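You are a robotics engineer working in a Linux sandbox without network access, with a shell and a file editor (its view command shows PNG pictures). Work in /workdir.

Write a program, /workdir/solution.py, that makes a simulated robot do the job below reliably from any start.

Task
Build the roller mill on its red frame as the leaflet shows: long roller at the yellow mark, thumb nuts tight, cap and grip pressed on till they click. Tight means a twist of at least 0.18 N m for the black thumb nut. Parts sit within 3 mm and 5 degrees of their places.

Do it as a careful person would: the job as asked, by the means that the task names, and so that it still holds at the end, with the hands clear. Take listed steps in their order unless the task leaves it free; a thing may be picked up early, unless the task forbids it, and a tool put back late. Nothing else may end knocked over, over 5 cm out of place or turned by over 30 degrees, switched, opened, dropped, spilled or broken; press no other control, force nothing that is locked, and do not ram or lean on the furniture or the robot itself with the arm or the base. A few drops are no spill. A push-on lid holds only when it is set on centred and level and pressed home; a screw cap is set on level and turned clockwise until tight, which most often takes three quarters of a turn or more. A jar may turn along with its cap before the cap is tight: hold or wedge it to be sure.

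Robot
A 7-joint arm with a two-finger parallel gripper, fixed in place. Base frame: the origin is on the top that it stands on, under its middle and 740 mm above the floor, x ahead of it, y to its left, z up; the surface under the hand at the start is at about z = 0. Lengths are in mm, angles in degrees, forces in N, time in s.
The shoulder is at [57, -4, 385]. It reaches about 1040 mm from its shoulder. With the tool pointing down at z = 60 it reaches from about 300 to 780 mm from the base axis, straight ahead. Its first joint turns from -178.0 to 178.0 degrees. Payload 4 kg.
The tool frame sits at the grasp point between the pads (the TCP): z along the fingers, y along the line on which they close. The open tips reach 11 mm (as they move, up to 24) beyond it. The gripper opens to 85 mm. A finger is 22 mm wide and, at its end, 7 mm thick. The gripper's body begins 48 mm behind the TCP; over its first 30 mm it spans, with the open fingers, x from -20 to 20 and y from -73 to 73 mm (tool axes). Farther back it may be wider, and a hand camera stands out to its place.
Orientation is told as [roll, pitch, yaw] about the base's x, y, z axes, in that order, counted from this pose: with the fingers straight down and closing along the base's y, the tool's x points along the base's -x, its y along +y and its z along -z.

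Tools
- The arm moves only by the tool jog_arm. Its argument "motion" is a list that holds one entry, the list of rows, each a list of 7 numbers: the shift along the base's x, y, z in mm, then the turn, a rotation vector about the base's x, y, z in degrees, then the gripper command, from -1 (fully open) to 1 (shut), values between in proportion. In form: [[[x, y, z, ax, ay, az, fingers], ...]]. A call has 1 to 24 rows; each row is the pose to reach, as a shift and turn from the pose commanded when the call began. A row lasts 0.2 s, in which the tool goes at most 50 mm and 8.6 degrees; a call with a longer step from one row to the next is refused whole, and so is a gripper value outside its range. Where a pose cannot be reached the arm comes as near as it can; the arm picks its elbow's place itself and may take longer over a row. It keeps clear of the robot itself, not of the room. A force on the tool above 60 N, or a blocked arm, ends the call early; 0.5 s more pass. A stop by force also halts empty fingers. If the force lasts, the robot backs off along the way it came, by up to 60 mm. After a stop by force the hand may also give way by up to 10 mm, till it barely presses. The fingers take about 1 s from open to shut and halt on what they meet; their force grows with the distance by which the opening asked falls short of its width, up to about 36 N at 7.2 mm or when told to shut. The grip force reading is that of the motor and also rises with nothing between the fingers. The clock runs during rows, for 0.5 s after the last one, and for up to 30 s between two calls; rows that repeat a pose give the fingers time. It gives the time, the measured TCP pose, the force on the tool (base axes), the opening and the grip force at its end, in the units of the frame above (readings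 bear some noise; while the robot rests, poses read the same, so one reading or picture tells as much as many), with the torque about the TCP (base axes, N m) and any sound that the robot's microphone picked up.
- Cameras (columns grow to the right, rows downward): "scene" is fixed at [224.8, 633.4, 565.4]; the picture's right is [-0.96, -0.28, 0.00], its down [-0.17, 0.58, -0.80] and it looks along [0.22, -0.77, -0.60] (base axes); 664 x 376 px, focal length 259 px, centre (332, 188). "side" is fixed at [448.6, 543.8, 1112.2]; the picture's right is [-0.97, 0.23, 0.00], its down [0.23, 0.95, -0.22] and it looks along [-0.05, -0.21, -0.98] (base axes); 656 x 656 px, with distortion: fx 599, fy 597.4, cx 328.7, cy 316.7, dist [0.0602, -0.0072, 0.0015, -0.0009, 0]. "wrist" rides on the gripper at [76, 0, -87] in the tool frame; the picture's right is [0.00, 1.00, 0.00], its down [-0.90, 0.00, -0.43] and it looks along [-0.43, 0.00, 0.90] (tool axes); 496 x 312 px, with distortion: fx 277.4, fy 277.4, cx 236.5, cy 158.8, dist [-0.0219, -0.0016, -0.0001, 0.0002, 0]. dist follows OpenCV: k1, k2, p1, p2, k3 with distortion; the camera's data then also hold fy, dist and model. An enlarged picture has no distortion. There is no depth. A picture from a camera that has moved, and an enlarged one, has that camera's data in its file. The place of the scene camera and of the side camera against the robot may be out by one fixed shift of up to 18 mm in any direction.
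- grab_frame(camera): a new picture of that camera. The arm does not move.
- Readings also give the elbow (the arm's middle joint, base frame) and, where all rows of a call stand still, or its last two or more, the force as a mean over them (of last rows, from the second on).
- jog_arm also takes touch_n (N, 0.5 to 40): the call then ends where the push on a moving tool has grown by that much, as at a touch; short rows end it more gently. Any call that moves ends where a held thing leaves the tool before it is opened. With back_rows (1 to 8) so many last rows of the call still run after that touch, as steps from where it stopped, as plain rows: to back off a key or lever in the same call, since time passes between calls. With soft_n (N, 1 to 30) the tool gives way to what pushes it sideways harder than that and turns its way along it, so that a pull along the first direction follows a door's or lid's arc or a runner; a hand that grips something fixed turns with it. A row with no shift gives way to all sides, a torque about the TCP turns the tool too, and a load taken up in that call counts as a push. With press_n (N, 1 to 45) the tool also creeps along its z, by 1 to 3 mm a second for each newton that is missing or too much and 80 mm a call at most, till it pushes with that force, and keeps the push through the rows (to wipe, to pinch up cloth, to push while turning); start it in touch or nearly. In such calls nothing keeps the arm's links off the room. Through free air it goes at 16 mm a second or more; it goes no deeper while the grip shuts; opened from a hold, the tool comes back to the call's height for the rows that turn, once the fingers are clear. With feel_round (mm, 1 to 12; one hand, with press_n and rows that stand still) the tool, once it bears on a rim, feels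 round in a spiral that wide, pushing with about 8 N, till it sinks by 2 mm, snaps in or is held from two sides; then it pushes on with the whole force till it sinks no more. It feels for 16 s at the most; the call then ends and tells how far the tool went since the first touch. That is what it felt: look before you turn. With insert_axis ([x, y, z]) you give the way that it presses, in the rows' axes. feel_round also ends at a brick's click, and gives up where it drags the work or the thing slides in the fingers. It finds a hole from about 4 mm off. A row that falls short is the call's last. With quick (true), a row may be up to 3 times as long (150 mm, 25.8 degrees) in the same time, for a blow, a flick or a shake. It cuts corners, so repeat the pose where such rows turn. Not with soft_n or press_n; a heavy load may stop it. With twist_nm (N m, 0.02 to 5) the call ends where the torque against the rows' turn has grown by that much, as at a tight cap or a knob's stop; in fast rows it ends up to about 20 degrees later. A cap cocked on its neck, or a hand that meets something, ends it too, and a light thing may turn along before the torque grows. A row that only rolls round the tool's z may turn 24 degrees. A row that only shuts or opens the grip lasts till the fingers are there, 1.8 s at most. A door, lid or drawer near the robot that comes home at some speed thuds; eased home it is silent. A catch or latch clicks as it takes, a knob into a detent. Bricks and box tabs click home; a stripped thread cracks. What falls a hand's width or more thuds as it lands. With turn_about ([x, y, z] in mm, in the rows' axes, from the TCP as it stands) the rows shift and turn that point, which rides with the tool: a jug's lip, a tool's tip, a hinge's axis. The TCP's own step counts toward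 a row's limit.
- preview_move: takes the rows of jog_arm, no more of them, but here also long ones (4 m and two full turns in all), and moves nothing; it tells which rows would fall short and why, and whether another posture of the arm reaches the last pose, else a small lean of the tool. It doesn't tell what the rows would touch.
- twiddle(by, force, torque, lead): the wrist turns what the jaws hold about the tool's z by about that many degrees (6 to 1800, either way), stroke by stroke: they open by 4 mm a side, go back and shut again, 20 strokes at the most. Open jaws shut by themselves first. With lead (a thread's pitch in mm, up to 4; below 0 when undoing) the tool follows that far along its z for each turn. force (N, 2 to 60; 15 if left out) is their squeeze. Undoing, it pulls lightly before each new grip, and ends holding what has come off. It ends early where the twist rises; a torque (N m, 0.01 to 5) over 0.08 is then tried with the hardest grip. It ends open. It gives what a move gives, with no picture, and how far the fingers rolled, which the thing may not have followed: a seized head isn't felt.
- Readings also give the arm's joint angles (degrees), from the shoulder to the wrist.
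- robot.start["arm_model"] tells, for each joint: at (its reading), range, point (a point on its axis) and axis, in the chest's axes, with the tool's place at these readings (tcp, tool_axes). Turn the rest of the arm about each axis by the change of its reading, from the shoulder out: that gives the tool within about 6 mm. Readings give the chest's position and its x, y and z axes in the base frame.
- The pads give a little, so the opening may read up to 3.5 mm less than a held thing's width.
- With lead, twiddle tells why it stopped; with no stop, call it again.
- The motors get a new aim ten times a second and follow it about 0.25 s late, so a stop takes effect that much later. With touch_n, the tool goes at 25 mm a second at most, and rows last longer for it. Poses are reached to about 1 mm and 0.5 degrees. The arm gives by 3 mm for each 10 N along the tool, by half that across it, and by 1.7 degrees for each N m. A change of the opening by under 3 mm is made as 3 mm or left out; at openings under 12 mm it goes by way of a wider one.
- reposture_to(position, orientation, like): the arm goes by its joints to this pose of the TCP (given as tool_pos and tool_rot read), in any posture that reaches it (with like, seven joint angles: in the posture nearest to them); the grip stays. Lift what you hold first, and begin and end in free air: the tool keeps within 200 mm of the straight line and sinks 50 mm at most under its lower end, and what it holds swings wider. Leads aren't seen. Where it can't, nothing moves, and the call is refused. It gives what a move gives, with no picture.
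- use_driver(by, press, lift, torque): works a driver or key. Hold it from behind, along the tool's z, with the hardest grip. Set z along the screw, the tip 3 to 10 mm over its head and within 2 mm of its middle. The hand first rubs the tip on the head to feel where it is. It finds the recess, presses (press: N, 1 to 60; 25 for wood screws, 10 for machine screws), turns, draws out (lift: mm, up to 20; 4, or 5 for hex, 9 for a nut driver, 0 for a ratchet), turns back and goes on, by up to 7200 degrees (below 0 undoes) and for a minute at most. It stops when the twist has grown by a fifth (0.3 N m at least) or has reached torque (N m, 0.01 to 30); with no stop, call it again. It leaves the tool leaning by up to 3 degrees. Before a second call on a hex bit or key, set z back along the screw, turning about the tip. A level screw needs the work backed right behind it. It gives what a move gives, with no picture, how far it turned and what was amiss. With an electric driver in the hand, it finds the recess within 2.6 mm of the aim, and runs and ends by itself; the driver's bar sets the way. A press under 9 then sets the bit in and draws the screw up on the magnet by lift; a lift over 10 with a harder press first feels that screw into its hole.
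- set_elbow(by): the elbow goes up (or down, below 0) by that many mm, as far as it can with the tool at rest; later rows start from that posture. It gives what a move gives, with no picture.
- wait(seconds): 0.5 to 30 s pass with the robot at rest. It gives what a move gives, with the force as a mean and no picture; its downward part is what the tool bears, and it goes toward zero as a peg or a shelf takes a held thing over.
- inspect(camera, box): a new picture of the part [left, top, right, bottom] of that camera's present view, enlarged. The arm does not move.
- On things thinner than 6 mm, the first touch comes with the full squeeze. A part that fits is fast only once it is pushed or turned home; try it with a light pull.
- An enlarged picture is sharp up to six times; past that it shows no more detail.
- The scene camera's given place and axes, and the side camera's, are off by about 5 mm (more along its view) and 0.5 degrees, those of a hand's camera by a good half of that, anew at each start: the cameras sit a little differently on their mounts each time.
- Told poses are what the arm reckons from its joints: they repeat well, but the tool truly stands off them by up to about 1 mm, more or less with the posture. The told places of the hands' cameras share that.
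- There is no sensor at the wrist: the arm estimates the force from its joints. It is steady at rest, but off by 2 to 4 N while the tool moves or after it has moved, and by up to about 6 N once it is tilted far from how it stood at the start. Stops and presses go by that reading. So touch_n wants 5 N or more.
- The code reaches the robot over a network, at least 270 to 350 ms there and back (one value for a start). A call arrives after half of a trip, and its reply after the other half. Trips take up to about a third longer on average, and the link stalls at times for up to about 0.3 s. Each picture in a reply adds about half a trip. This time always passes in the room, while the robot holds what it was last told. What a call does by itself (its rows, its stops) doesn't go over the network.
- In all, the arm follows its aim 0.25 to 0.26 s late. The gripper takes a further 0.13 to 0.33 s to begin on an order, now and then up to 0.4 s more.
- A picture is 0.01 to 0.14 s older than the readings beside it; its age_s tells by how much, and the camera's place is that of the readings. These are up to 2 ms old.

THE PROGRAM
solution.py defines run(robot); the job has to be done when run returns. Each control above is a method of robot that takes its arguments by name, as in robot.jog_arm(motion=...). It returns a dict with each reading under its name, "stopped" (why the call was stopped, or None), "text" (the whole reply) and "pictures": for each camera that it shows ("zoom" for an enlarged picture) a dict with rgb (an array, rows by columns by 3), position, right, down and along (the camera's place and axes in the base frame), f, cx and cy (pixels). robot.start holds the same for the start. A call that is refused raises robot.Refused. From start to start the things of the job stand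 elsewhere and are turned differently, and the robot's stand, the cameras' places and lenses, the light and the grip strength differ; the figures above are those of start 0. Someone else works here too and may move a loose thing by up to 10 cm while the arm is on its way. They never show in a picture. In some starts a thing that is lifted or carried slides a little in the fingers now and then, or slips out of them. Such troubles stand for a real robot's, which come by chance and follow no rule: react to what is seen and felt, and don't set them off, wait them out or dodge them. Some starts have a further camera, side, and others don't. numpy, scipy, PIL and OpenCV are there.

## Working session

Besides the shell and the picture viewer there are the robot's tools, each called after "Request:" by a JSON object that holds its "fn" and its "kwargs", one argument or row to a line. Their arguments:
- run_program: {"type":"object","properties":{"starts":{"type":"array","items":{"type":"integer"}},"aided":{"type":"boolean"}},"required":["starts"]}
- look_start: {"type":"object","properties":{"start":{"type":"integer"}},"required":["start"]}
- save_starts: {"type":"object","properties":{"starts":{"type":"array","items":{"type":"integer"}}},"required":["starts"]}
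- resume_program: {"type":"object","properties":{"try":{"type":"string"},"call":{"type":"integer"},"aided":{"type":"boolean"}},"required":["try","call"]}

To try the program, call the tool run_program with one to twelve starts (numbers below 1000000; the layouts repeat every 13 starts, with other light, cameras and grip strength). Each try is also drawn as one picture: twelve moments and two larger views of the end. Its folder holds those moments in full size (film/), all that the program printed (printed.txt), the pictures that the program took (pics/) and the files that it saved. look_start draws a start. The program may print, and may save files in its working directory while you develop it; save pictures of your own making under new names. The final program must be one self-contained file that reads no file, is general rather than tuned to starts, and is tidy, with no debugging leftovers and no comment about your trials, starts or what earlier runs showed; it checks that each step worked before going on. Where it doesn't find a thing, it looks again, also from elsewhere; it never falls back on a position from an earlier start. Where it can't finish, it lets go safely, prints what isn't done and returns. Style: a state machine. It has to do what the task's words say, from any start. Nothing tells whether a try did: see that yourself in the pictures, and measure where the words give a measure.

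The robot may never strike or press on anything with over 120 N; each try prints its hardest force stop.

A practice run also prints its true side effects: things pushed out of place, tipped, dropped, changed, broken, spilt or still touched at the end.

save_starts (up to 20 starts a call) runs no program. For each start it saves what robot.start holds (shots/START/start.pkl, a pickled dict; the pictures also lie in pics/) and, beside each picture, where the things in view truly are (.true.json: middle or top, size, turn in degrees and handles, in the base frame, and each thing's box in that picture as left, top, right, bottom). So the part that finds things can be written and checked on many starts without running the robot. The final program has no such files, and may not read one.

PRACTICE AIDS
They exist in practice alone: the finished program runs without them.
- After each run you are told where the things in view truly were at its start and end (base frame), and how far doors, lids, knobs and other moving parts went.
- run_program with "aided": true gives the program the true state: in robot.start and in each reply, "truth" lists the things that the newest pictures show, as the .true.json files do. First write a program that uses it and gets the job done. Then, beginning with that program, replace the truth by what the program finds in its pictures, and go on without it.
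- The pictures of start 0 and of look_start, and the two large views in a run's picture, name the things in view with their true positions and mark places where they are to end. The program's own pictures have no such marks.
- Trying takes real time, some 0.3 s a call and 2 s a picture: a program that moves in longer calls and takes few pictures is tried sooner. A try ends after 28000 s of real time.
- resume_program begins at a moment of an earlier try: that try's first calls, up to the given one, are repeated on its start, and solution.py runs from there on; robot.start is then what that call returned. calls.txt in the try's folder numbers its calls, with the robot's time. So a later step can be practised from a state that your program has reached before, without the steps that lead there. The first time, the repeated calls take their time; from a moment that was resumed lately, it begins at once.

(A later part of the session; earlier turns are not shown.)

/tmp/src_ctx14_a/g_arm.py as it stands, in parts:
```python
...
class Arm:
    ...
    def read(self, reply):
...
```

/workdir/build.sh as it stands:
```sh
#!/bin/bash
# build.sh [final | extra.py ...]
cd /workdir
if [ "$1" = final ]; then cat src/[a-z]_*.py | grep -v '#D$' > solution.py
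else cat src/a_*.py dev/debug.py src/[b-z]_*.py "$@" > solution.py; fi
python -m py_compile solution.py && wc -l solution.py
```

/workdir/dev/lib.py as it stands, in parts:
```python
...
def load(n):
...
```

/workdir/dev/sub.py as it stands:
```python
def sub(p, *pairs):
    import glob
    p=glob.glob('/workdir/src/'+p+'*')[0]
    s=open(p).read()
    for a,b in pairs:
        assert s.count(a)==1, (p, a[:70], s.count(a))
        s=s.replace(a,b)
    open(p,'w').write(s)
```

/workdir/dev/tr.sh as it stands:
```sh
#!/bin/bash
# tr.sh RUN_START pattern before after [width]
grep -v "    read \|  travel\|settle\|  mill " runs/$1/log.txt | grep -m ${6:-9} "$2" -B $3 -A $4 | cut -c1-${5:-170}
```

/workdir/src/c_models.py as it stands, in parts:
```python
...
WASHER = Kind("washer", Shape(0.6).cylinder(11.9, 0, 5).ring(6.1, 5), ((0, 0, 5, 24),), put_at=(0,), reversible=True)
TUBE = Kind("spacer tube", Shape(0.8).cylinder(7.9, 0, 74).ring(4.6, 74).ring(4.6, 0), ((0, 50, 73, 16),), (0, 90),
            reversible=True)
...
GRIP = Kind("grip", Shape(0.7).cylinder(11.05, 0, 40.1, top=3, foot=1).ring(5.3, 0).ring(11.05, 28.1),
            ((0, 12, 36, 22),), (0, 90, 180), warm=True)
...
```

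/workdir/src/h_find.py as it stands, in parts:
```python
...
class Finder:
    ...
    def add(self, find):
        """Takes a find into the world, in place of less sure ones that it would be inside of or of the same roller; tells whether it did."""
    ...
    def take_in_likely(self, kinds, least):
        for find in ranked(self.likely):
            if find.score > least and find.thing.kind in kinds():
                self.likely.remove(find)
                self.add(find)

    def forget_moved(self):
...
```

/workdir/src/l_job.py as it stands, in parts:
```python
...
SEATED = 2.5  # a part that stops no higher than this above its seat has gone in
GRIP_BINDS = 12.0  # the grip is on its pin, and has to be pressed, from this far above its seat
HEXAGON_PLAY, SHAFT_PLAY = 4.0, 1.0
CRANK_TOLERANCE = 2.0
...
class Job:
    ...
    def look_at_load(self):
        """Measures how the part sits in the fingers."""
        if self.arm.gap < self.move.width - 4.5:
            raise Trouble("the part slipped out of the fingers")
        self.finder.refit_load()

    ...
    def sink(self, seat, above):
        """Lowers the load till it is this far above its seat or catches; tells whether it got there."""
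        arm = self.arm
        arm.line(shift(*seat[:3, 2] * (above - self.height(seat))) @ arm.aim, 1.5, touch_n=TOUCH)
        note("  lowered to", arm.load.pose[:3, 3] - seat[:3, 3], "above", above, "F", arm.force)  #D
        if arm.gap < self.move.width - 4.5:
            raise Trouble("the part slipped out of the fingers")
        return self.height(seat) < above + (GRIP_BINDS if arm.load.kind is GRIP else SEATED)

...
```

```bash
cd /workdir && grep -v "  read \|travel\|identify\|check\|settle" runs/047_start98/log.txt | cut -c1-170 | head -90
```

```text
[301] STATE FIND_PARTS bush at the marked side
[321]     shaft 0.59 
[323]     ends (0.6130749326946974, 0.5920250188774127)
[323]   second look 3 4 long roller [562.63 189.07  15.72] tilt 91.18 score 0.48 from 0.47
[331]     shaft 0.57 
[333]     ends (0.619328938824283, 0.574535549440723)
[333]   second look 2 9 long roller [562.58 189.21  16.95] tilt 90.46 score 0.49 from 0.45
[362]     shaft 0.54 
[364]     ends (0.30785352047556525, 0.5458406114040054)
[364]   second look 18 20 short roller [508.04 124.03  16.2 ] tilt 90.0 score 0.46 from 0.29
[416]   second look 39 40 long roller [515.92 225.92  16.2 ] tilt 90.0 score 0.08 from 0.23
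[426]     shaft 0.49 
[428]     ends (0.6486996947512235, 0.5028206057972298)
[428]   second look 38 41 long roller [562.95 188.68  16.22] tilt 90.0 score 0.45 from 0.21
[630] STATE PLAN bush at the marked side
[632]   mill 119 match 0.76 off home [-0.09  0.4  -0.16] -0.1
[632] STATE CHECK bush at the marked side
[634] STATE PLAN bush at the marked side
[634] TROUBLE there is no long roller that the hand can take 
[634] STATE RECOVER long roller
[634] STATE FIND_PARTS long roller
[651]     shaft 0.82 turned
[652]     ends (0.4203847940680642, 0.8268231113677735)
[652]   second look 124 126 short roller [508.02 124.89  17.17] tilt 89.94 score 0.61 from 0.53
[652] found short roller [508.02 124.89  17.17] 89.94 0.61 ['short roller']
[659]     shaft 0.55 
[660]     ends (0.6362140446065344, 0.5621274190744919)
[660]   second look 123 131 long roller [562.97 189.05  16.22] tilt 90.0 score 0.55 from 0.38
[660] found long roller [562.97 189.05  16.22] 90.0 0.55 
[660] STATE PLAN long roller
[667]   plan long roller [562.97 189.05  16.22] tilt 90.0 lean 15.0 stage Care(wary=0.0, room=0.8, air=18.0, drops=(0, 1, 2.5, 4))
[667] STATE TAKE long roller
[672]   refit 136 long roller match 0.4 by [-0.57  0.43 -0.01] [-0.   -0.   -0.01]
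[678]   load 137 long roller match 0.6 by [0.47 0.14 0.3 ] [ 0.01 -0.26  0.11] gap 31.7 F -7.1
[678] STATE PUT_DOWN long roller
[689]   load poor 138 0.52
[693]   load 138 long roller match 0.65 by [-0.29 -0.13  3.13] [-0.01 -2.46 -0.16] gap 31.2 F -3.4
[712]   load 140 long roller match 0.63 by [-0.09  0.01  0.06] [-0.    0.02 -0.03] gap 31.2 F -4.6
[718] STATE FIND_PARTS long roller
[718] STATE PLAN long roller
[718]   plan long roller [496.45 387.87  69.  ] tilt 0.0 lean 0.0 direct Care(wary=6, room=0.8, air=18.0, drops=(0, 1))
[718] STATE TAKE long roller
[724]   refit 141 long roller match 0.66 by [ 0.77 -0.04  0.  ] [-0.  0. -0.]
[732]   load 142 long roller match 0.74 by [ 0.    0.03 -0.32] [ 0.08 -0.24  0.  ] gap 10.1 F -7.8
[732] STATE FIT long roller
[737]   load 143 long roller match 0.71 by [ 0.1  -0.05 -0.29] [ 0.07 -0.05  0.  ] gap 10.1 F -4.5
[737]   mill 144 match 0.76 off home [0.25 0.47 0.01] -0.07
[737]   sight 145 bush match 0.7 by [ 0.53 -0.23  0.  ] -0.0
[746]   lowered to [0.7  0.22 0.68] above 0 F [-1.1 -1.8 -2.9]
[749] STATE CHECK long roller
[750] STATE PLAN long roller
```

```bash
cd /workdir && python - <<'E'
exec(open('dev/sub.py').read())
sub('h_', ('''            if find.score > least and find.thing.kind in kinds():
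                self.likely.remove(find)
                self.add(find)
''','''            if find.score > least and find.thing.kind in kinds() and self.add(find):
                self.likely.remove(find)
'''))
E
for d in runs/045_start* runs/044_start*; do echo "$(basename $d): $(grep -A1 TROUBLE $d/log.txt | grep -v '^--' | sed 's/^\[[0-9]*\] //; s/TROUBLE //; s/STATE RECOVER/@/; s/the part slipped out of the fingers/SLIP/' | paste - - | uniq -c | tr -s ' \t' ' ' | tr '\n' ';' | cut -c1-420)"; done; dev/tr.sh 045_start102 "would not go in" 14 2 170 2
```

```text
045_start100: 
045_start101:  1 the grip is no longer there @ grip;
045_start102:  2 the part would not go in @ spacer tube at the other side; 1 the bearing plate is no longer there @ bearing plate;
045_start103: 
045_start104:  1 SLIP @ gear on the long roller;
045_start105:  1 SLIP @ bush at the other side; 1 SLIP @ crank;
045_start106:  1 the cheek panel at the marked side does not sit in its place @ cheek panel at the marked side;
045_start95:  1 the part would not go in @ bearing plate; 1 the bush is no longer there @ upper bush on the short roller;
045_start96:  1 SLIP @ bush at the other side; 1 the cheek panel at the marked side does not sit in its place @ cheek panel at the marked side; 1 SLIP @ thumb nut at the marked side; 3 there is no thumb nut that the hand can take @ thumb nut at the other side; 1 there is no thumb nut that the hand can take STATE FINISH thumb nut at the other side;
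045_start97:  1 SLIP @ washer on the short roller;
045_start98:  1 SLIP @ bush at the other side; 1 SLIP @ long roller; 1 the short roller is no longer there @ long roller; 1 SLIP @ long roller; 7 the hand was stopped on its way @ long roller; 1 the hand was stopped on its way STATE FINISH long roller;
045_start99: 
044_start86:  1 the thumb nut is no longer there @ thumb nut at the other side; 1 SLIP @ grip;
044_start88:  1 SLIP @ bush at the other side; 1 SLIP @ thumb nut at the marked side; 1 SLIP @ thumb nut at the other side; 1 SLIP @ grip;
044_start89: 
044_start90:  1 the part would not go in @ gear on the short roller;
044_start91: 
044_start92:  2 the cheek panel at the other side does not sit in its place @ cheek panel at the other side; 1 the bush is no longer there @ upper bush on the long roller;
044_start93:  1 the gear on the long roller does not sit in its place @ gear on the long roller; 2 the part would not go in @ gear on the short roller;
044_start94: 
[750]   lowered to [0.83 0.13 0.75] above 0 F [ 0.9 -0.5  4.8]
[755] STATE CHECK spacer tube at the marked side
[757]   check 111 spacer tube match 0.71 by [0.62 0.11 0.48] [ 0.15 -0.05 -0.01]
[757] STATE PLAN spacer tube at the marked side
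[757]   plan spacer tube [769.39 322.69  65.  ] tilt 0.0 lean 15.0 direct Care(wary=6, room=0.8, air=18.0, drops=(0, 1))
[757] STATE TAKE spacer tube at the other side
[762]   refit 112 spacer tube match 0.71 by [ 0.48  0.71 -0.  ] [ 0. -0.  0.]
[771]   load 113 spacer tube match 0.7 by [-1.33  0.1   4.91] [-0.26 -0.06 -0.28] gap 15.1 F 2.2
[771] STATE FIT spacer tube at the other side
[782]   load 114 spacer tube match 0.63 by [ 0.17  0.01 -0.13] [0.08 0.04 0.09] gap 15.1 F -0.2
[784]   sight 116 frame match 0.76 by [-0.33 -0.15  0.  ] 0.0
[810]   lowered to [-0.27  0.07  3.81] above 0 F [-2.4 -0.9  3.5]
[827]   lowered to [-0.44 -0.1   3.68] above 0 F [-1.9  0.3  1.4]
[848]   lowered to [-0.92  0.81  3.49] above 0 F [-0.6 -1.3  2.1]
[848] TROUBLE the part would not go in 
[848] STATE RECOVER spacer tube at the other side
[855]   load 118 spacer tube match 0.66 by [ 0.34 -0.16 -0.12] [0.24 0.7  0.25] gap 15.1 F -0.6
[855] STATE FIT spacer tube at the other side
[869]   load 119 spacer tube match 0.57 by [ 0.33 -0.1   0.11] [-0.21 -0.94 -0.22] gap 15.1 F -0.9
[872]   sight 121 frame match 0.88 by [-0.07  0.02  0.  ] 0.0
[895]   lowered to [ 1.85 -0.14  3.48] above 0 F [ 2.5 -0.9  3.5]
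[909]   lowered to [ 1.7  -0.23  3.28] above 0 F [-0.8  0.4  1.5]
[925]   lowered to [ 1.48 -0.3   3.26] above 0 F [ 0.5 -1.7  2.1]
[925] TROUBLE the part would not go in 
[925] STATE RECOVER spacer tube at the other side
[934]   load 123 spacer tube match 0.62 by [-0.39  0.18  0.08] [-0.24 -0.67 -0.27] gap 15.1 F 0.5
```

```bash
cd /workdir && python - <<'E'
exec(open('dev/sub.py').read())
sub('l_', ('''GRIP_BINDS = 12.0  # the grip is on its pin, and has to be pressed, from this far above its seat
''','''THREADED = {GRIP: 12.0, TUBE: 10.0, WASHER: 8.0}  # the same for those that are well on their pin or rod by then
'''),
('''(GRIP_BINDS if arm.load.kind is GRIP else SEATED)''','''THREADED.get(arm.load.kind, SEATED)'''))
E
dev/tr.sh 045_start106 "does not sit" 12 12 150 1; dev/tr.sh 045_start96 "does not sit" 8 2 150 1;  dev/tr.sh 044_start92 "does not sit" 8 2 150 2
```

```text
[472]   plan cheek panel [743.67 154.02  64.65] tilt 0.0 lean 0.0 direct Care(wary=6, room=0.8, air=18.0, drops=(0, 1))
[472] STATE TAKE cheek panel at the marked side
[478]   refit 68 cheek panel match 0.88 by [ 0.68  0.28 -0.11] [-0.    0.   -0.41]
[484]   load 69 cheek panel match 0.95 by [-0.16 -0.08  0.31] [ 0.07 -0.38 -0.46] gap 49.9 F 1.0
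[484] STATE FIT cheek panel at the marked side
[499]   load 70 cheek panel match 0.86 by [-0.09  0.02  0.1 ] [-0.03  0.1   0.01] gap 49.9 F 1.7
[501]   sight 72 frame match 0.79 by [0.16 0.02 0.  ] 0.0
[507]   lowered to [ 0.04 -0.25  0.34] above 0 F [ 1.7 -0.7  1.7]
[509] STATE CHECK cheek panel at the marked side
[511]   check 74 cheek panel match 0.64 by [-1.61  0.    0.42] [ 0.01 -3.12 -0.2 ]
[516]   check 76 cheek panel match 0.73 by [-1.63 -0.29 -0.16] [ 0.11 -3.    0.09]
[521]   check 78 cheek panel match 0.84 by [-1.65  0.02 -0.37] [-0.09 -2.67 -0.18]
[521] TROUBLE the cheek panel at the marked side does not sit in its place 
[521] STATE RECOVER cheek panel at the marked side
[521] STATE FIND_PARTS cheek panel at the marked side
[521] STATE PLAN cheek panel at the marked side
[522]   plan cheek panel [430.15 219.87  66.34] tilt 2.68 lean 4.82 direct Care(wary=6, room=0.8, air=18.0, drops=(0, 1))
[522] STATE TAKE cheek panel at the marked side
[525]   refit 79 cheek panel match 0.85 by [ 0.14 -0.2  -0.04] [ 0.    0.   -0.02]
[532]   load 80 cheek panel match 0.85 by [ 0.02 -0.08 -0.07] [ 0.09 -0.19 -0.04] gap 49.9 F 0.5
[532] STATE FIT cheek panel at the marked side
[536]   load 81 cheek panel match 0.9 by [-0.02 -0.01 -0.  ] [-0.04 -0.03 -0.07] gap 49.9 F 0.8
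[538]   sight 83 frame match 0.74 by [-0.02 -0.02  0.  ] 0.0
[544]   lowered to [0.07 0.5  0.73] above 0 F [ 2.  -0.7  2.3]
[547] STATE CHECK cheek panel at the marked side
[416] STATE FIT cheek panel at the marked side
[426]   load 61 cheek panel match 0.88 by [-0.04 -0.03 -0.01] [-0.03 -0.07 -0.17] gap 50.0 F -0.6
[428]   sight 63 frame match 0.79 by [ 0.07 -0.03  0.  ] 0.0
[438]   lowered to [ 0.23 -0.03 -0.42] above 0 F [-1.8 -0.7  1.6]
[441] STATE CHECK cheek panel at the marked side
[443]   check 65 cheek panel match 0.86 by [-1.1   1.83 -0.54] [-0.03 -3.25 -0.09]
[450]   check 67 cheek panel match 0.74 by [-1.33  1.37 -0.36] [ 0.   -3.61  0.18]
[455]   check 69 cheek panel match 0.88 by [-1.12  1.79 -0.29] [-0.12 -3.15 -0.09]
[455] TROUBLE the cheek panel at the marked side does not sit in its place 
[455] STATE RECOVER cheek panel at the marked side
[455] STATE FIND_PARTS cheek panel at the marked side
[358] STATE FIT cheek panel at the other side
[370]   load 67 cheek panel match 0.74 by [ 0.28 -0.02 -0.9 ] [-0.22 -0.59 -0.26] gap 50.0 F -0.6
[372]   sight 69 frame match 0.82 by [-0.17 -0.13  0.  ] 0.0
[376]   lowered to [ 0.23  0.18 -0.1 ] above 0 F [ 1.7 -1.4 -0.1]
[377] STATE CHECK cheek panel at the other side
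[379]   check 71 cheek panel match 0.68 by [-2.17 -0.26 -0.34] [-0.06  3.67  0.06]
[385]   check 73 cheek panel match 0.68 by [-1.94 -0.11 -0.64] [-0.04  3.54  0.2 ]
[393]   check 75 cheek panel match 0.86 by [-1.74 -0.32 -0.86] [ 0.06  3.97 -0.03]
[393] TROUBLE the cheek panel at the other side does not sit in its place 
[393] STATE RECOVER cheek panel at the other side
[393] STATE FIND_PARTS cheek panel at the other side
--
[408] STATE FIT cheek panel at the other side
[411]   load 78 cheek panel match 0.9 by [-0.01 -0.01 -0.01] [-0.01  0.   -0.1 ] gap 50.0 F -1.0
[412]   sight 80 frame match 0.67 by [ 0.06 -0.05  0.  ] 0.0
[418]   lowered to [-0.56 -0.36 -0.45] above 0 F [ 1.5 -0.8  1.2]
[421] STATE CHECK cheek panel at the other side
[422]   check 82 cheek panel match 0.91 by [-2.33 -0.21 -0.73] [-0.03  3.38 -0.17]
[427]   check 84 cheek panel match 0.79 by [-2.09 -0.35 -0.52] [-0.1   3.68  0.08]
[432]   check 86 cheek panel match 0.81 by [-2.37 -0.12 -0.7 ] [ 0.05  3.05 -0.51]
[432] TROUBLE the cheek panel at the other side does not sit in its place 
[432] STATE RECOVER cheek panel at the other side
[432] STATE FIND_PARTS cheek panel at the other side
```

```bash
cd /workdir && ./build.sh && python dev/p1.py 44_93 2>&1 | tail -4
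```

```text
2594 solution.py
== start 93
bearing plate            bearin [191. 108.   6.] 0  lean 30 -> 30 drop 0 wary 0 2s legs 1 2
upper bush on the short  bush [816. 357.   9.] 0  lean 22 -> 22 drop 4 wary 1 2s legs 1 1
grip                     grip [ 86. 330.  11.] 90 stage lean 22 -> 68 drop 0 wary 1 2s legs 1 2
```

Request:
{"fn": "run_program", "kwargs": {
  "starts": [107,108,109,110,111,112,113,114,115,116,117,118]
}}

```text
start 107: the program ran to its end; ended at 2077 s after 848 calls; force stops 0; side effects: none; picture: runs/048_start107/film.png
truly, at the start (base frame, mm): bronze bush middle [357.0, 435.0, 9.0], turned 121.0 degrees; bronze bush middle [506.0, 493.0, 9.0], turned 87.0 degrees; long drive roller middle [705.0, 185.0, 69.0], turned -128.0 degrees; roller washer middle [698.0, 397.0, 39.0], turned 173.0 degrees; spacer tube middle [753.0, 390.0, 65.0], turned 173.0 degrees; cheek panel middle [738.0, 276.0, 65.0], turned 173.0 degrees; roller gear middle [455.0, 162.0, 10.0], turned 164.0 degrees; bronze bush middle [491.0, 363.0, 9.0], turned -66.0 degrees; bronze bush middle [487.0, 257.0, 23.0], turned -34.0 degrees; short idler roller middle [589.0, 125.0, 60.0], turned -35.0 degrees; roller washer middle [691.0, 342.0, 39.0], turned 173.0 degrees; spacer tube middle [746.0, 335.0, 65.0], turned 173.0 degrees; cheek panel middle [689.0, 282.0, 65.0], turned 173.0 degrees; roller gear middle [35.0, 480.0, 10.0], turned 87.0 degrees; bearing plate middle [261.0, 138.0, 6.0], turned 19.0 degrees; crank arm middle [114.0, 458.0, 18.0], turned 78.0 degrees
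truly, at the end (base frame, mm): bronze bush middle [407.0, 270.0, 115.0], turned 102.0 degrees; bronze bush middle [373.0, 270.0, 115.0], turned 78.0 degrees; long drive roller middle [407.0, 270.0, 93.0], turned -120.0 degrees; roller washer middle [373.0, 271.0, 101.0], turned 137.0 degrees; spacer tube middle [324.0, 270.0, 67.0], turned 134.0 degrees; cheek panel middle [349.0, 270.0, 67.0], turned 180.0 degrees; roller gear middle [407.0, 270.0, 134.0], turned 116.0 degrees; bronze bush middle [373.0, 271.0, 29.0], turned -110.0 degrees; bronze bush middle [407.0, 270.0, 29.0], turned -16.0 degrees; short idler roller middle [373.0, 270.0, 84.0], turned -13.0 degrees; roller washer middle [407.0, 269.0, 101.0], turned 165.0 degrees; spacer tube middle [456.0, 270.0, 67.0], turned 132.0 degrees; cheek panel middle [432.0, 270.0, 67.0], turned -180.0 degrees; roller gear middle [373.0, 271.0, 134.0], turned -13.0 degrees; bearing plate middle [390.0, 270.0, 110.0], turned 0.0 degrees; crank arm middle [423.0, 299.0, 161.0], turned 61.0 degrees
grip: the part slipped out of the fingers
The mill is built.

start 108: the program ran to its end; ended at 1873 s after 772 calls; force stops 0; side effects: none; picture: runs/048_start108/film.png
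truly, at the start (base frame, mm): bronze bush middle [354.0, 487.0, 9.0], turned -174.0 degrees; bronze bush middle [503.0, 184.0, 9.0], turned 57.0 degrees; long drive roller middle [665.0, 167.0, 69.0], turned 113.0 degrees; roller washer middle [653.0, 375.0, 39.0], turned -178.0 degrees; spacer tube middle [708.0, 377.0, 65.0], turned -178.0 degrees; cheek panel middle [712.0, 262.0, 65.0], turned -178.0 degrees; roller gear middle [1.0, 286.0, 10.0], turned -157.0 degrees; bronze bush middle [506.0, 452.0, 9.0], turned -130.0 degrees; bronze bush middle [417.0, 126.0, 9.0], turned -139.0 degrees; short idler roller middle [568.0, 132.0, 60.0], turned 22.0 degrees; roller washer middle [655.0, 320.0, 39.0], turned -178.0 degrees; spacer tube middle [710.0, 322.0, 65.0], turned -178.0 degrees; cheek panel middle [662.0, 260.0, 65.0], turned -178.0 degrees; roller gear middle [173.0, 353.0, 10.0], turned 4.0 degrees; bearing plate middle [177.0, 119.0, 6.0], turned -178.0 degrees; crank arm middle [54.0, 429.0, 18.0], turned 97.0 degrees
truly, at the end (base frame, mm): bronze bush middle [357.0, 270.0, 115.0], turned 175.0 degrees; bronze bush middle [323.0, 270.0, 29.0], turned 56.0 degrees; long drive roller middle [357.0, 270.0, 93.0], turned 123.0 degrees; roller washer middle [323.0, 270.0, 101.0], turned -175.0 degrees; spacer tube middle [274.0, 270.0, 67.0], turned 119.0 degrees; cheek panel middle [299.0, 270.0, 67.0], turned 180.0 degrees; roller gear middle [323.0, 271.0, 134.0], turned 107.0 degrees; bronze bush middle [323.0, 270.0, 115.0], turned -124.0 degrees; bronze bush middle [357.0, 270.0, 29.0], turned 118.0 degrees; short idler roller middle [323.0, 270.0, 84.0], turned 49.0 degrees; roller washer middle [357.0, 270.0, 101.0], turned 153.0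 degrees; spacer tube middle [406.0, 269.0, 67.0], turned 177.0 degrees; cheek panel middle [382.0, 270.0, 67.0], turned -180.0 degrees; roller gear middle [357.0, 270.0, 134.0], turned -125.0 degrees; bearing plate middle [340.0, 270.0, 110.0], turned 180.0 degrees; crank arm middle [374.0, 300.0, 161.0], turned 62.0 degrees
The mill is built.

start 109: the program ran to its end; ended at 1805 s after 735 calls; force stops 0; side effects: none; picture: runs/048_start109/film.png
truly, at the start (base frame, mm): bronze bush middle [420.0, -195.0, 9.0], turned -96.0 degrees; bronze bush middle [692.0, 12.0, 9.0], turned 80.0 degrees; long drive roller middle [560.0, -312.0, 69.0], turned 61.0 degrees; roller washer middle [744.0, -205.0, 39.0], turned 136.0 degrees; spacer tube middle [783.0, -243.0, 65.0], turned 136.0 degrees; cheek panel middle [703.0, -326.0, 65.0], turned 136.0 degrees; roller gear middle [330.0, -85.0, 10.0], turned -54.0 degrees; bronze bush middle [813.0, -150.0, 9.0], turned 49.0 degrees; bronze bush middle [523.0, -3.0, 9.0], turned -65.0 degrees; short idler roller middle [478.0, -250.0, 60.0], turned 36.0 degrees; roller washer middle [705.0, -244.0, 39.0], turned 136.0 degrees; spacer tube middle [745.0, -283.0, 65.0], turned 136.0 degrees; cheek panel middle [667.0, -291.0, 65.0], turned 136.0 degrees; roller gear middle [303.0, 246.0, 10.0], turned 103.0 degrees; bearing plate middle [218.0, 152.0, 6.0], turned 163.0 degrees; crank arm middle [257.0, 292.0, 18.0], turned 44.0 degrees
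truly, at the end (base frame, mm): bronze bush middle [419.0, -37.0, 29.0], turned -168.0 degrees; bronze bush middle [443.0, -62.0, 115.0], turned 94.0 degrees; long drive roller middle [443.0, -61.0, 93.0], turned 73.0 degrees; roller washer middle [419.0, -37.0, 101.0], turned 153.0 degrees; spacer tube middle [385.0, -3.0, 67.0], turned 69.0 degrees; cheek panel middle [402.0, -20.0, 67.0], turned 135.0 degrees; roller gear middle [443.0, -62.0, 134.0], turned 71.0 degrees; bronze bush middle [419.0, -37.0, 115.0], turned -18.0 degrees; bronze bush middle [443.0, -62.0, 29.0], turned -116.0 degrees; short idler roller middle [419.0, -37.0, 84.0], turned 63.0 degrees; roller washer middle [443.0, -61.0, 101.0], turned 133.0 degrees; spacer tube middle [478.0, -96.0, 67.0], turned 121.0 degrees; cheek panel middle [461.0, -79.0, 67.0], turned 135.0 degrees; roller gear middle [419.0, -37.0, 134.0], turned 2.0 degrees; bearing plate middle [431.0, -49.0, 110.0], turned 135.0 degrees; crank arm middle [476.0, -53.0, 161.0], turned 15.0 degrees
gear on the long roller: the part slipped out of the fingers
The mill is built.

start 110: the program ran to its end; ended at 2000 s after 779 calls; force stops 0; side effects: none; picture: runs/048_start110/film.png
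truly, at the start (base frame, mm): bronze bush middle [514.0, 427.0, 10.0], turned 12.0 degrees; bronze bush middle [519.0, 322.0, 9.0], turned 130.0 degrees; long drive roller middle [621.0, 95.0, 69.0], turned -161.0 degrees; roller washer middle [729.0, 309.0, 39.0], turned 165.0 degrees; spacer tube middle [782.0, 294.0, 65.0], turned 165.0 degrees; cheek panel middle [752.0, 183.0, 65.0], turned 165.0 degrees; roller gear middle [479.0, 384.0, 10.0], turned 106.0 degrees; bronze bush middle [688.0, 110.0, 9.0], turned 96.0 degrees; bronze bush middle [489.0, 133.0, 9.0], turned -124.0 degrees; short idler roller middle [588.0, 91.0, 16.0], turned -11.0 degrees; roller washer middle [715.0, 256.0, 39.0], turned 165.0 degrees; spacer tube middle [768.0, 241.0, 65.0], turned 165.0 degrees; cheek panel middle [704.0, 197.0, 65.0], turned 165.0 degrees; roller gear middle [251.0, 291.0, 10.0], turned 96.0 degrees; bearing plate middle [183.0, 128.0, 6.0], turned -6.0 degrees; crank arm middle [85.0, 272.0, 18.0], turned 65.0 degrees
truly, at the end (base frame, mm): bronze bush middle [373.0, 220.0, 115.0], turned -116.0 degrees; bronze bush middle [373.0, 220.0, 29.0], turned 86.0 degrees; long drive roller middle [407.0, 220.0, 93.0], turned -118.0 degrees; roller washer middle [373.0, 220.0, 101.0], turned 153.0 degrees; spacer tube middle [324.0, 221.0, 67.0], turned -46.0 degrees; cheek panel middle [348.0, 220.0, 67.0], turned -180.0 degrees; roller gear middle [373.0, 221.0, 134.0], turned 49.0 degrees; bronze bush middle [407.0, 220.0, 115.0], turned 130.0 degrees; bronze bush middle [407.0, 219.0, 29.0], turned -79.0 degrees; short idler roller middle [373.0, 221.0, 84.0], turned -12.0 degrees; roller washer middle [407.0, 220.0, 101.0], turned 167.0 degrees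; spacer tube middle [456.0, 220.0, 67.0], turned 134.0 degrees; cheek panel middle [431.0, 220.0, 67.0], turned 180.0 degrees; roller gear middle [407.0, 220.0, 134.0], turned -5.0 degrees; bearing plate middle [390.0, 220.0, 110.0], turned 0.0 degrees; crank arm middle [423.0, 250.0, 161.0], turned 61.0 degrees
The mill is built.

start 111: the program ran to its end; ended at 2152 s after 876 calls; force stops 0; side effects: none; picture: runs/048_start111/film.png
truly, at the start (base frame, mm): bronze bush middle [365.0, 373.0, 9.0], turned 88.0 degrees; bronze bush middle [536.0, 294.0, 9.0], turned 145.0 degrees; long drive roller middle [656.0, 167.0, 69.0], turned 33.0 degrees; roller washer middle [696.0, 374.0, 39.0], turned 176.0 degrees; spacer tube middle [751.0, 370.0, 65.0], turned 176.0 degrees; cheek panel middle [743.0, 255.0, 65.0], turned 176.0 degrees; roller gear middle [161.0, 403.0, 10.0], turned -103.0 degrees; bronze bush middle [751.0, 176.0, 9.0], turned 20.0 degrees; bronze bush middle [774.0, 460.0, 9.0], turned -94.0 degrees; short idler roller middle [577.0, 166.0, 60.0], turned 13.0 degrees; roller washer middle [692.0, 319.0, 39.0], turned 176.0 degrees; spacer tube middle [747.0, 315.0, 65.0], turned 176.0 degrees; cheek panel middle [693.0, 259.0, 65.0], turned 176.0 degrees; roller gear middle [-61.0, 326.0, 10.0], turned -62.0 degrees; bearing plate middle [90.0, 301.0, 6.0], turned -170.0 degrees; crank arm middle [408.0, 425.0, 18.0], turned 70.0 degrees
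truly, at the end (base frame, mm): bronze bush middle [407.0, 270.0, 115.0], turned -38.0 degrees; bronze bush middle [372.0, 270.0, 115.0], turned 44.0 degrees; long drive roller middle [407.0, 270.0, 93.0], turned 62.0 degrees; roller washer middle [372.0, 270.0, 101.0], turned 146.0 degrees; spacer tube middle [324.0, 270.0, 67.0], turned 115.0 degrees; cheek panel middle [349.0, 270.0, 67.0], turned 180.0 degrees; roller gear middle [407.0, 270.0, 134.0], turned 176.0 degrees; bronze bush middle [407.0, 270.0, 29.0], turned 64.0 degrees; bronze bush middle [372.0, 270.0, 29.0], turned 87.0 degrees; short idler roller middle [372.0, 270.0, 84.0], turned 13.0 degrees; roller washer middle [407.0, 270.0, 101.0], turned -178.0 degrees; spacer tube middle [455.0, 270.0, 67.0], turned 135.0 degrees; cheek panel middle [432.0, 270.0, 67.0], turned -180.0 degrees; roller gear middle [372.0, 270.0, 134.0], turned -162.0 degrees; bearing plate middle [390.0, 270.0, 110.0], turned 180.0 degrees; crank arm middle [424.0, 299.0, 161.0], turned 61.0 degrees
The mill is built.

start 112: the program ran to its end; ended at 1833 s after 732 calls; force stops 0; side effects: none; picture: runs/048_start112/film.png
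truly, at the start (base frame, mm): bronze bush middle [330.0, 303.0, 9.0], turned -8.0 degrees; bronze bush middle [424.0, 333.0, 9.0], turned -113.0 degrees; long drive roller middle [618.0, 95.0, 69.0], turned -173.0 degrees; roller washer middle [669.0, 299.0, 39.0], turned -178.0 degrees; spacer tube middle [724.0, 301.0, 65.0], turned -178.0 degrees; cheek panel middle [728.0, 186.0, 65.0], turned -178.0 degrees; roller gear middle [468.0, 109.0, 10.0], turned 57.0 degrees; bronze bush middle [796.0, 338.0, 9.0], turned 12.0 degrees; bronze bush middle [640.0, 381.0, 9.0], turned 89.0 degrees; short idler roller middle [553.0, 90.0, 60.0], turned 94.0 degrees; roller washer middle [671.0, 244.0, 39.0], turned -178.0 degrees; spacer tube middle [726.0, 246.0, 65.0], turned -178.0 degrees; cheek panel middle [678.0, 185.0, 65.0], turned -178.0 degrees; roller gear middle [187.0, 291.0, 10.0], turned 146.0 degrees; bearing plate middle [-72.0, 307.0, 6.0], turned 1.0 degrees; crank arm middle [278.0, 88.0, 18.0], turned -64.0 degrees
truly, at the end (base frame, mm): bronze bush middle [356.0, 220.0, 29.0], turned -126.0 degrees; bronze bush middle [323.0, 220.0, 29.0], turned -157.0 degrees; long drive roller middle [356.0, 221.0, 93.0], turned -121.0 degrees; roller washer middle [322.0, 220.0, 101.0], turned -176.0 degrees; spacer tube middle [273.0, 220.0, 67.0], turned -45.0 degrees; cheek panel middle [299.0, 220.0, 67.0], turned -180.0 degrees; roller gear middle [356.0, 221.0, 134.0], turned 57.0 degrees; bronze bush middle [322.0, 221.0, 115.0], turned -58.0 degrees; bronze bush middle [357.0, 220.0, 115.0], turned 101.0 degrees; short idler roller middle [322.0, 221.0, 84.0], turned 79.0 degrees; roller washer middle [356.0, 221.0, 101.0], turned -167.0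 degrees; spacer tube middle [406.0, 220.0, 67.0], turned 165.0 degrees; cheek panel middle [382.0, 220.0, 67.0], turned -180.0 degrees; roller gear middle [322.0, 221.0, 134.0], turned 77.0 degrees; bearing plate middle [340.0, 220.0, 110.0], turned 180.0 degrees; crank arm middle [374.0, 250.0, 161.0], turned 60.0 degrees
The mill is built.

start 113: the program ran to its end; ended at 1930 s after 761 calls; force stops 0; side effects: none; picture: runs/048_start113/film.png
truly, at the start (base frame, mm): bronze bush middle [469.0, 25.0, 9.0], turned -119.0 degrees; bronze bush middle [602.0, 24.0, 9.0], turned 139.0 degrees; long drive roller middle [559.0, -35.0, 69.0], turned 7.0 degrees; roller washer middle [736.0, 259.0, 39.0], turned 179.0 degrees; spacer tube middle [791.0, 258.0, 65.0], turned 179.0 degrees; cheek panel middle [790.0, 143.0, 65.0], turned 179.0 degrees; roller gear middle [381.0, 294.0, 10.0], turned 136.0 degrees; bronze bush middle [457.0, 231.0, 9.0], turned -175.0 degrees; bronze bush middle [392.0, 25.0, 9.0], turned -110.0 degrees; short idler roller middle [519.0, 33.0, 16.0], turned -179.0 degrees; roller washer middle [736.0, 204.0, 39.0], turned 179.0 degrees; spacer tube middle [791.0, 203.0, 65.0], turned 179.0 degrees; cheek panel middle [740.0, 144.0, 65.0], turned 179.0 degrees; roller gear middle [192.0, 241.0, 10.0], turned -110.0 degrees; bearing plate middle [230.0, -14.0, 6.0], turned -176.0 degrees; crank arm middle [150.0, 132.0, 18.0], turned -135.0 degrees
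truly, at the end (base frame, mm): bronze bush middle [373.0, 120.0, 29.0], turned 1.0 degrees; bronze bush middle [372.0, 120.0, 115.0], turned 140.0 degrees; long drive roller middle [407.0, 119.0, 93.0], turned 58.0 degrees; roller washer middle [373.0, 120.0, 101.0], turned 161.0 degrees; spacer tube middle [324.0, 120.0, 67.0], turned -30.0 degrees; cheek panel middle [349.0, 120.0, 67.0], turned 0.0 degrees; roller gear middle [407.0, 119.0, 134.0], turned 177.0 degrees; bronze bush middle [407.0, 120.0, 115.0], turned 141.0 degrees; bronze bush middle [407.0, 120.0, 29.0], turned 161.0 degrees; short idler roller middle [373.0, 120.0, 84.0], turned -168.0 degrees; roller washer middle [407.0, 119.0, 101.0], turned -167.0 degrees; spacer tube middle [456.0, 120.0, 67.0], turned 150.0 degrees; cheek panel middle [432.0, 120.0, 67.0], turned 180.0 degrees; roller gear middle [373.0, 120.0, 134.0], turned -166.0 degrees; bearing plate middle [390.0, 120.0, 110.0], turned -180.0 degrees; crank arm middle [424.0, 148.0, 161.0], turned 59.0 degrees
The mill is built.

start 114: the program ran to its end; ended at 1945 s after 793 calls; force stops 0; side effects: none; picture: runs/048_start114/film.png
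truly, at the start (base frame, mm): bronze bush middle [618.0, 422.0, 9.0], turned -87.0 degrees; bronze bush middle [520.0, 278.0, 9.0], turned -110.0 degrees; long drive roller middle [561.0, 136.0, 69.0], turned -65.0 degrees; roller washer middle [714.0, 333.0, 39.0], turned 171.0 degrees; spacer tube middle [768.0, 324.0, 65.0], turned 171.0 degrees; cheek panel middle [750.0, 210.0, 65.0], turned 171.0 degrees; roller gear middle [304.0, 343.0, 10.0], turned 22.0 degrees; bronze bush middle [508.0, 82.0, 9.0], turned 90.0 degrees; bronze bush middle [627.0, 85.0, 9.0], turned -97.0 degrees; short idler roller middle [497.0, 191.0, 74.0], turned 167.0 degrees; roller washer middle [705.0, 278.0, 39.0], turned 171.0 degrees; spacer tube middle [759.0, 270.0, 65.0], turned 171.0 degrees; cheek panel middle [700.0, 218.0, 65.0], turned 171.0 degrees; roller gear middle [235.0, 112.0, 10.0], turned 150.0 degrees; bearing plate middle [386.0, 97.0, 6.0], turned 178.0 degrees; crank arm middle [169.0, 206.0, 18.0], turned -156.0 degrees
truly, at the end (base frame, mm): bronze bush middle [373.0, 220.0, 115.0], turned -114.0 degrees; bronze bush middle [407.0, 220.0, 29.0], turned -152.0 degrees; long drive roller middle [407.0, 220.0, 93.0], turned -60.0 degrees; roller washer middle [373.0, 221.0, 101.0], turned 153.0 degrees; spacer tube middle [324.0, 220.0, 67.0], turned -47.0 degrees; cheek panel middle [349.0, 220.0, 67.0], turned 180.0 degrees; roller gear middle [407.0, 220.0, 134.0], turned -65.0 degrees; bronze bush middle [373.0, 220.0, 29.0], turned 104.0 degrees; bronze bush middle [407.0, 220.0, 115.0], turned -77.0 degrees; short idler roller middle [373.0, 220.0, 84.0], turned 137.0 degrees; roller washer middle [407.0, 220.0, 101.0], turned 150.0 degrees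; spacer tube middle [456.0, 220.0, 67.0], turned 135.0 degrees; cheek panel middle [432.0, 220.0, 67.0], turned 180.0 degrees; roller gear middle [373.0, 220.0, 134.0], turned 138.0 degrees; bearing plate middle [390.0, 220.0, 110.0], turned -180.0 degrees; crank arm middle [424.0, 250.0, 161.0], turned 60.0 degrees
cheek panel at the marked side: the cheek panel at the marked side does not sit in its place
The mill is built.

start 115: the program ran to its end; ended at 1926 s after 802 calls; force stops 0; side effects: none; picture: runs/048_start115/film.png
truly, at the start (base frame, mm): bronze bush middle [327.0, 362.0, 9.0], turned 122.0 degrees; bronze bush middle [385.0, 357.0, 9.0], turned 94.0 degrees; long drive roller middle [725.0, 117.0, 69.0], turned 34.0 degrees; roller washer middle [715.0, 322.0, 39.0], turned 180.0 degrees; spacer tube middle [770.0, 322.0, 65.0], turned 180.0 degrees; cheek panel middle [770.0, 207.0, 65.0], turned 180.0 degrees; roller gear middle [393.0, 106.0, 10.0], turned -42.0 degrees; bronze bush middle [513.0, 148.0, 9.0], turned -172.0 degrees; bronze bush middle [610.0, 409.0, 9.0], turned 26.0 degrees; short idler roller middle [643.0, 121.0, 60.0], turned -158.0 degrees; roller washer middle [715.0, 267.0, 39.0], turned 180.0 degrees; spacer tube middle [770.0, 267.0, 65.0], turned 180.0 degrees; cheek panel middle [720.0, 207.0, 65.0], turned 180.0 degrees; roller gear middle [219.0, 308.0, 10.0], turned 3.0 degrees; bearing plate middle [238.0, 127.0, 6.0], turned 112.0 degrees; crank arm middle [-21.0, 377.0, 18.0], turned -69.0 degrees
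truly, at the end (base frame, mm): bronze bush middle [407.0, 220.0, 115.0], turned 145.0 degrees; bronze bush middle [373.0, 220.0, 29.0], turned 33.0 degrees; long drive roller middle [407.0, 220.0, 93.0], turned 56.0 degrees; roller washer middle [373.0, 221.0, 101.0], turned 19.0 degrees; spacer tube middle [324.0, 220.0, 67.0], turned -48.0 degrees; cheek panel middle [348.0, 220.0, 67.0], turned 0.0 degrees; roller gear middle [407.0, 220.0, 134.0], turned 114.0 degrees; bronze bush middle [407.0, 220.0, 29.0], turned 140.0 degrees; bronze bush middle [373.0, 220.0, 115.0], turned 8.0 degrees; short idler roller middle [373.0, 220.0, 84.0], turned -160.0 degrees; roller washer middle [407.0, 220.0, 101.0], turned -154.0 degrees; spacer tube middle [456.0, 220.0, 67.0], turned 150.0 degrees; cheek panel middle [432.0, 220.0, 67.0], turned -180.0 degrees; roller gear middle [373.0, 220.0, 134.0], turned -41.0 degrees; bearing plate middle [390.0, 221.0, 110.0], turned 0.0 degrees; crank arm middle [425.0, 249.0, 161.0], turned 58.0 degrees
washer on the short roller: the part slipped out of the fingers
The mill is built.

start 116: the program ran to its end; ended at 2014 s after 860 calls; force stops 0; side effects: none; picture: runs/048_start116/film.png
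truly, at the start (base frame, mm): bronze bush middle [418.0, 303.0, 9.0], turned 62.0 degrees; bronze bush middle [374.0, 366.0, 9.0], turned 160.0 degrees; long drive roller middle [689.0, 133.0, 69.0], turned -107.0 degrees; roller washer middle [666.0, 347.0, 39.0], turned -169.0 degrees; spacer tube middle [720.0, 357.0, 65.0], turned -169.0 degrees; cheek panel middle [741.0, 244.0, 65.0], turned -169.0 degrees; roller gear middle [373.0, 111.0, 10.0], turned 36.0 degrees; bronze bush middle [817.0, 339.0, 9.0], turned 62.0 degrees; bronze bush middle [330.0, 337.0, 9.0], turned 7.0 degrees; short idler roller middle [614.0, 161.0, 60.0], turned 98.0 degrees; roller washer middle [676.0, 293.0, 39.0], turned -169.0 degrees; spacer tube middle [730.0, 303.0, 65.0], turned -169.0 degrees; cheek panel middle [692.0, 235.0, 65.0], turned -169.0 degrees; roller gear middle [255.0, 299.0, 10.0], turned -72.0 degrees; bearing plate middle [194.0, 168.0, 6.0], turned 143.0 degrees; crank arm middle [224.0, 390.0, 18.0], turned -26.0 degrees
truly, at the end (base frame, mm): bronze bush middle [407.0, 220.0, 29.0], turned -8.0 degrees; bronze bush middle [407.0, 220.0, 115.0], turned 145.0 degrees; long drive roller middle [406.0, 219.0, 93.0], turned -117.0 degrees; roller washer middle [372.0, 221.0, 101.0], turned 176.0 degrees; spacer tube middle [324.0, 220.0, 67.0], turned 135.0 degrees; cheek panel middle [349.0, 220.0, 67.0], turned -180.0 degrees; roller gear middle [406.0, 219.0, 134.0], turned 56.0 degrees; bronze bush middle [372.0, 220.0, 115.0], turned -3.0 degrees; bronze bush middle [373.0, 220.0, 29.0], turned -7.0 degrees; short idler roller middle [372.0, 220.0, 84.0], turned 101.0 degrees; roller washer middle [406.0, 219.0, 101.0], turned 168.0 degrees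; spacer tube middle [456.0, 220.0, 67.0], turned 151.0 degrees; cheek panel middle [432.0, 220.0, 67.0], turned -180.0 degrees; roller gear middle [372.0, 220.0, 134.0], turned 166.0 degrees; bearing plate middle [389.0, 220.0, 110.0], turned 180.0 degrees; crank arm middle [423.0, 249.0, 161.0], turned 61.0 degrees
cheek panel at the marked side: the cheek panel at the marked side does not sit in its place
cheek panel at the marked side: the cheek panel at the marked side does not sit in its place
bearing plate: the part slipped out of the fingers
upper bush on the short roller: the part slipped out of the fingers
The mill is built.

start 117: the program ran to its end; ended at 2269 s after 933 calls; force stops 0; side effects: none; picture: runs/048_start117/film.png
truly, at the start (base frame, mm): bronze bush middle [414.0, 332.0, 9.0], turned 148.0 degrees; bronze bush middle [415.0, 63.0, 9.0], turned -7.0 degrees; long drive roller middle [679.0, 78.0, 69.0], turned 147.0 degrees; roller washer middle [647.0, 317.0, 39.0], turned -177.0 degrees; spacer tube middle [702.0, 319.0, 65.0], turned -177.0 degrees; cheek panel middle [707.0, 205.0, 65.0], turned -177.0 degrees; roller gear middle [-14.0, 263.0, 10.0], turned -135.0 degrees; bronze bush middle [472.0, 323.0, 9.0], turned -22.0 degrees; bronze bush middle [269.0, 394.0, 9.0], turned 139.0 degrees; short idler roller middle [579.0, 137.0, 60.0], turned 40.0 degrees; roller washer middle [649.0, 262.0, 39.0], turned -177.0 degrees; spacer tube middle [704.0, 265.0, 65.0], turned -177.0 degrees; cheek panel middle [657.0, 202.0, 65.0], turned -177.0 degrees; roller gear middle [150.0, 95.0, 10.0], turned 156.0 degrees; bearing plate middle [300.0, 48.0, 6.0], turned 174.0 degrees; crank arm middle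 [-126.0, 186.0, 18.0], turned -152.0 degrees
truly, at the end (base frame, mm): bronze bush middle [357.0, 170.0, 29.0], turned 88.0 degrees; bronze bush middle [323.0, 169.0, 115.0], turned -168.0 degrees; long drive roller middle [357.0, 169.0, 93.0], turned 180.0 degrees; roller washer middle [323.0, 169.0, 101.0], turned 175.0 degrees; spacer tube middle [274.0, 170.0, 67.0], turned 135.0 degrees; cheek panel middle [299.0, 170.0, 67.0], turned -180.0 degrees; roller gear middle [357.0, 169.0, 134.0], turned 117.0 degrees; bronze bush middle [323.0, 170.0, 29.0], turned 96.0 degrees; bronze bush middle [357.0, 169.0, 115.0], turned 130.0 degrees; short idler roller middle [323.0, 169.0, 84.0], turned 70.0 degrees; roller washer middle [357.0, 169.0, 101.0], turned 151.0 degrees; spacer tube middle [405.0, 170.0, 67.0], turned -178.0 degrees; cheek panel middle [382.0, 170.0, 67.0], turned -180.0 degrees; roller gear middle [323.0, 169.0, 134.0], turned 78.0 degrees; bearing plate middle [340.0, 169.0, 110.0], turned 180.0 degrees; crank arm middle [374.0, 199.0, 161.0], turned 60.0 degrees
spacer tube at the other side: the cheek panel at the other side does not sit in its place
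The mill is built.

start 118: the program ran to its end; ended at 1946 s after 817 calls; force stops 0; side effects: none; picture: runs/048_start118/film.png
truly, at the start (base frame, mm): bronze bush middle [644.0, 418.0, 9.0], turned -129.0 degrees; bronze bush middle [641.0, 83.0, 9.0], turned 56.0 degrees; long drive roller middle [735.0, 135.0, 69.0], turned 125.0 degrees; roller washer middle [683.0, 337.0, 39.0], turned 178.0 degrees; spacer tube middle [738.0, 335.0, 65.0], turned 178.0 degrees; cheek panel middle [733.0, 220.0, 65.0], turned 178.0 degrees; roller gear middle [415.0, 386.0, 10.0], turned 25.0 degrees; bronze bush middle [383.0, 103.0, 9.0], turned -61.0 degrees; bronze bush middle [483.0, 129.0, 9.0], turned -26.0 degrees; short idler roller middle [595.0, 133.0, 60.0], turned 35.0 degrees; roller washer middle [680.0, 282.0, 39.0], turned 178.0 degrees; spacer tube middle [735.0, 280.0, 65.0], turned 178.0 degrees; cheek panel middle [683.0, 222.0, 65.0], turned 178.0 degrees; roller gear middle [63.0, 306.0, 10.0], turned -3.0 degrees; bearing plate middle [249.0, 103.0, 6.0], turned 164.0 degrees; crank arm middle [175.0, 251.0, 18.0], turned -61.0 degrees
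truly, at the end (base frame, mm): bronze bush middle [372.0, 221.0, 115.0], turned -155.0 degrees; bronze bush middle [407.0, 220.0, 115.0], turned 71.0 degrees; long drive roller middle [407.0, 220.0, 93.0], turned -179.0 degrees; roller washer middle [373.0, 221.0, 101.0], turned -170.0 degrees; spacer tube middle [324.0, 220.0, 67.0], turned 120.0 degrees; cheek panel middle [348.0, 220.0, 67.0], turned 0.0 degrees; roller gear middle [407.0, 220.0, 134.0], turned 0.0 degrees; bronze bush middle [373.0, 220.0, 29.0], turned 179.0 degrees; bronze bush middle [407.0, 220.0, 29.0], turned 25.0 degrees; short idler roller middle [372.0, 220.0, 84.0], turned 70.0 degrees; roller washer middle [407.0, 220.0, 101.0], turned 169.0 degrees; spacer tube middle [456.0, 220.0, 67.0], turned 127.0 degrees; cheek panel middle [432.0, 220.0, 67.0], turned 180.0 degrees; roller gear middle [372.0, 220.0, 134.0], turned 72.0 degrees; bearing plate middle [390.0, 221.0, 110.0], turned 180.0 degrees; crank arm middle [423.0, 250.0, 161.0], turned 61.0 degrees
spacer tube at the marked side: the part slipped out of the fingers
The mill is built.
```

```bash
cd /workdir && cat /tmp/e1.py; python /tmp/e1.py "48_107,48_108,48_109,48_110,48_111,48_112,48_113,48_114,48_115,48_116,48_117,48_118"; for s in 107 108 109 110 111 112 113 114 115 116 117 118; do f=runs/048_start$s/log.txt; echo "$s torque-stops $(grep -c 'torque asked' $f) clicks $(awk '/STATE FIT grip/,0' $f | grep -c 'heard:.*\(click\|snap\)') press_home $(grep -c 'STATE PRESS_HOME' $f) $(grep review $f | tail -1 | cut -c1-60) cracks $(grep -c crack $f)"; done
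```

```text
exec(open('dev/lib.py').read())
import re
ims=[]
for n in sys.argv[1].split(','):
    L=open(rundir(n)+'/log.txt').read(); raw=[]
    with open(rundir(n)+'/views.pkl','rb') as f:
        while True:
            try: raw.append(pickle.load(f)['png'])
            except EOFError: break
    ims.append(label(cv2.imdecode(raw[-2],1)[...,::-1].copy(),n))
mont(ims,'view/a.png',4,0.75)
107 torque-stops 2 clicks 2 press_home 0 [1721]   review 0.61 0.29 0.94 cracks 0
108 torque-stops 2 clicks 2 press_home 0 [1540]   review 0.64 1.74 2.75 cracks 0
109 torque-stops 2 clicks 2 press_home 0 [1473]   review 0.63 -0.36 0.89 cracks 0
110 torque-stops 2 clicks 2 press_home 0 [1667]   review 0.68 0.01 0.59 cracks 0
111 torque-stops 2 clicks 2 press_home 0 [1776]   review 0.61 -0.83 2.37 cracks 0
112 torque-stops 2 clicks 2 press_home 0 [1458]   review 0.68 -1.15 0.4 cracks 0
113 torque-stops 2 clicks 2 press_home 0 [1604]   review 0.7 -1.26 2.76 cracks 0
114 torque-stops 2 clicks 2 press_home 0 [1676]   review 0.64 -0.13 2.55 cracks 0
115 torque-stops 2 clicks 2 press_home 0 [1645]   review 0.67 -1.59 2.71 cracks 0
116 torque-stops 2 clicks 2 press_home 0 [1640]   review 0.67 1.31 2.61 cracks 0
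117 torque-stops 2 clicks 2 press_home 0 [1877]   review 0.68 0.05 3.29 cracks 0
118 torque-stops 2 clicks 2 press_home 0 [1599]   review 0.69 0.56 3.07 cracks 0
```

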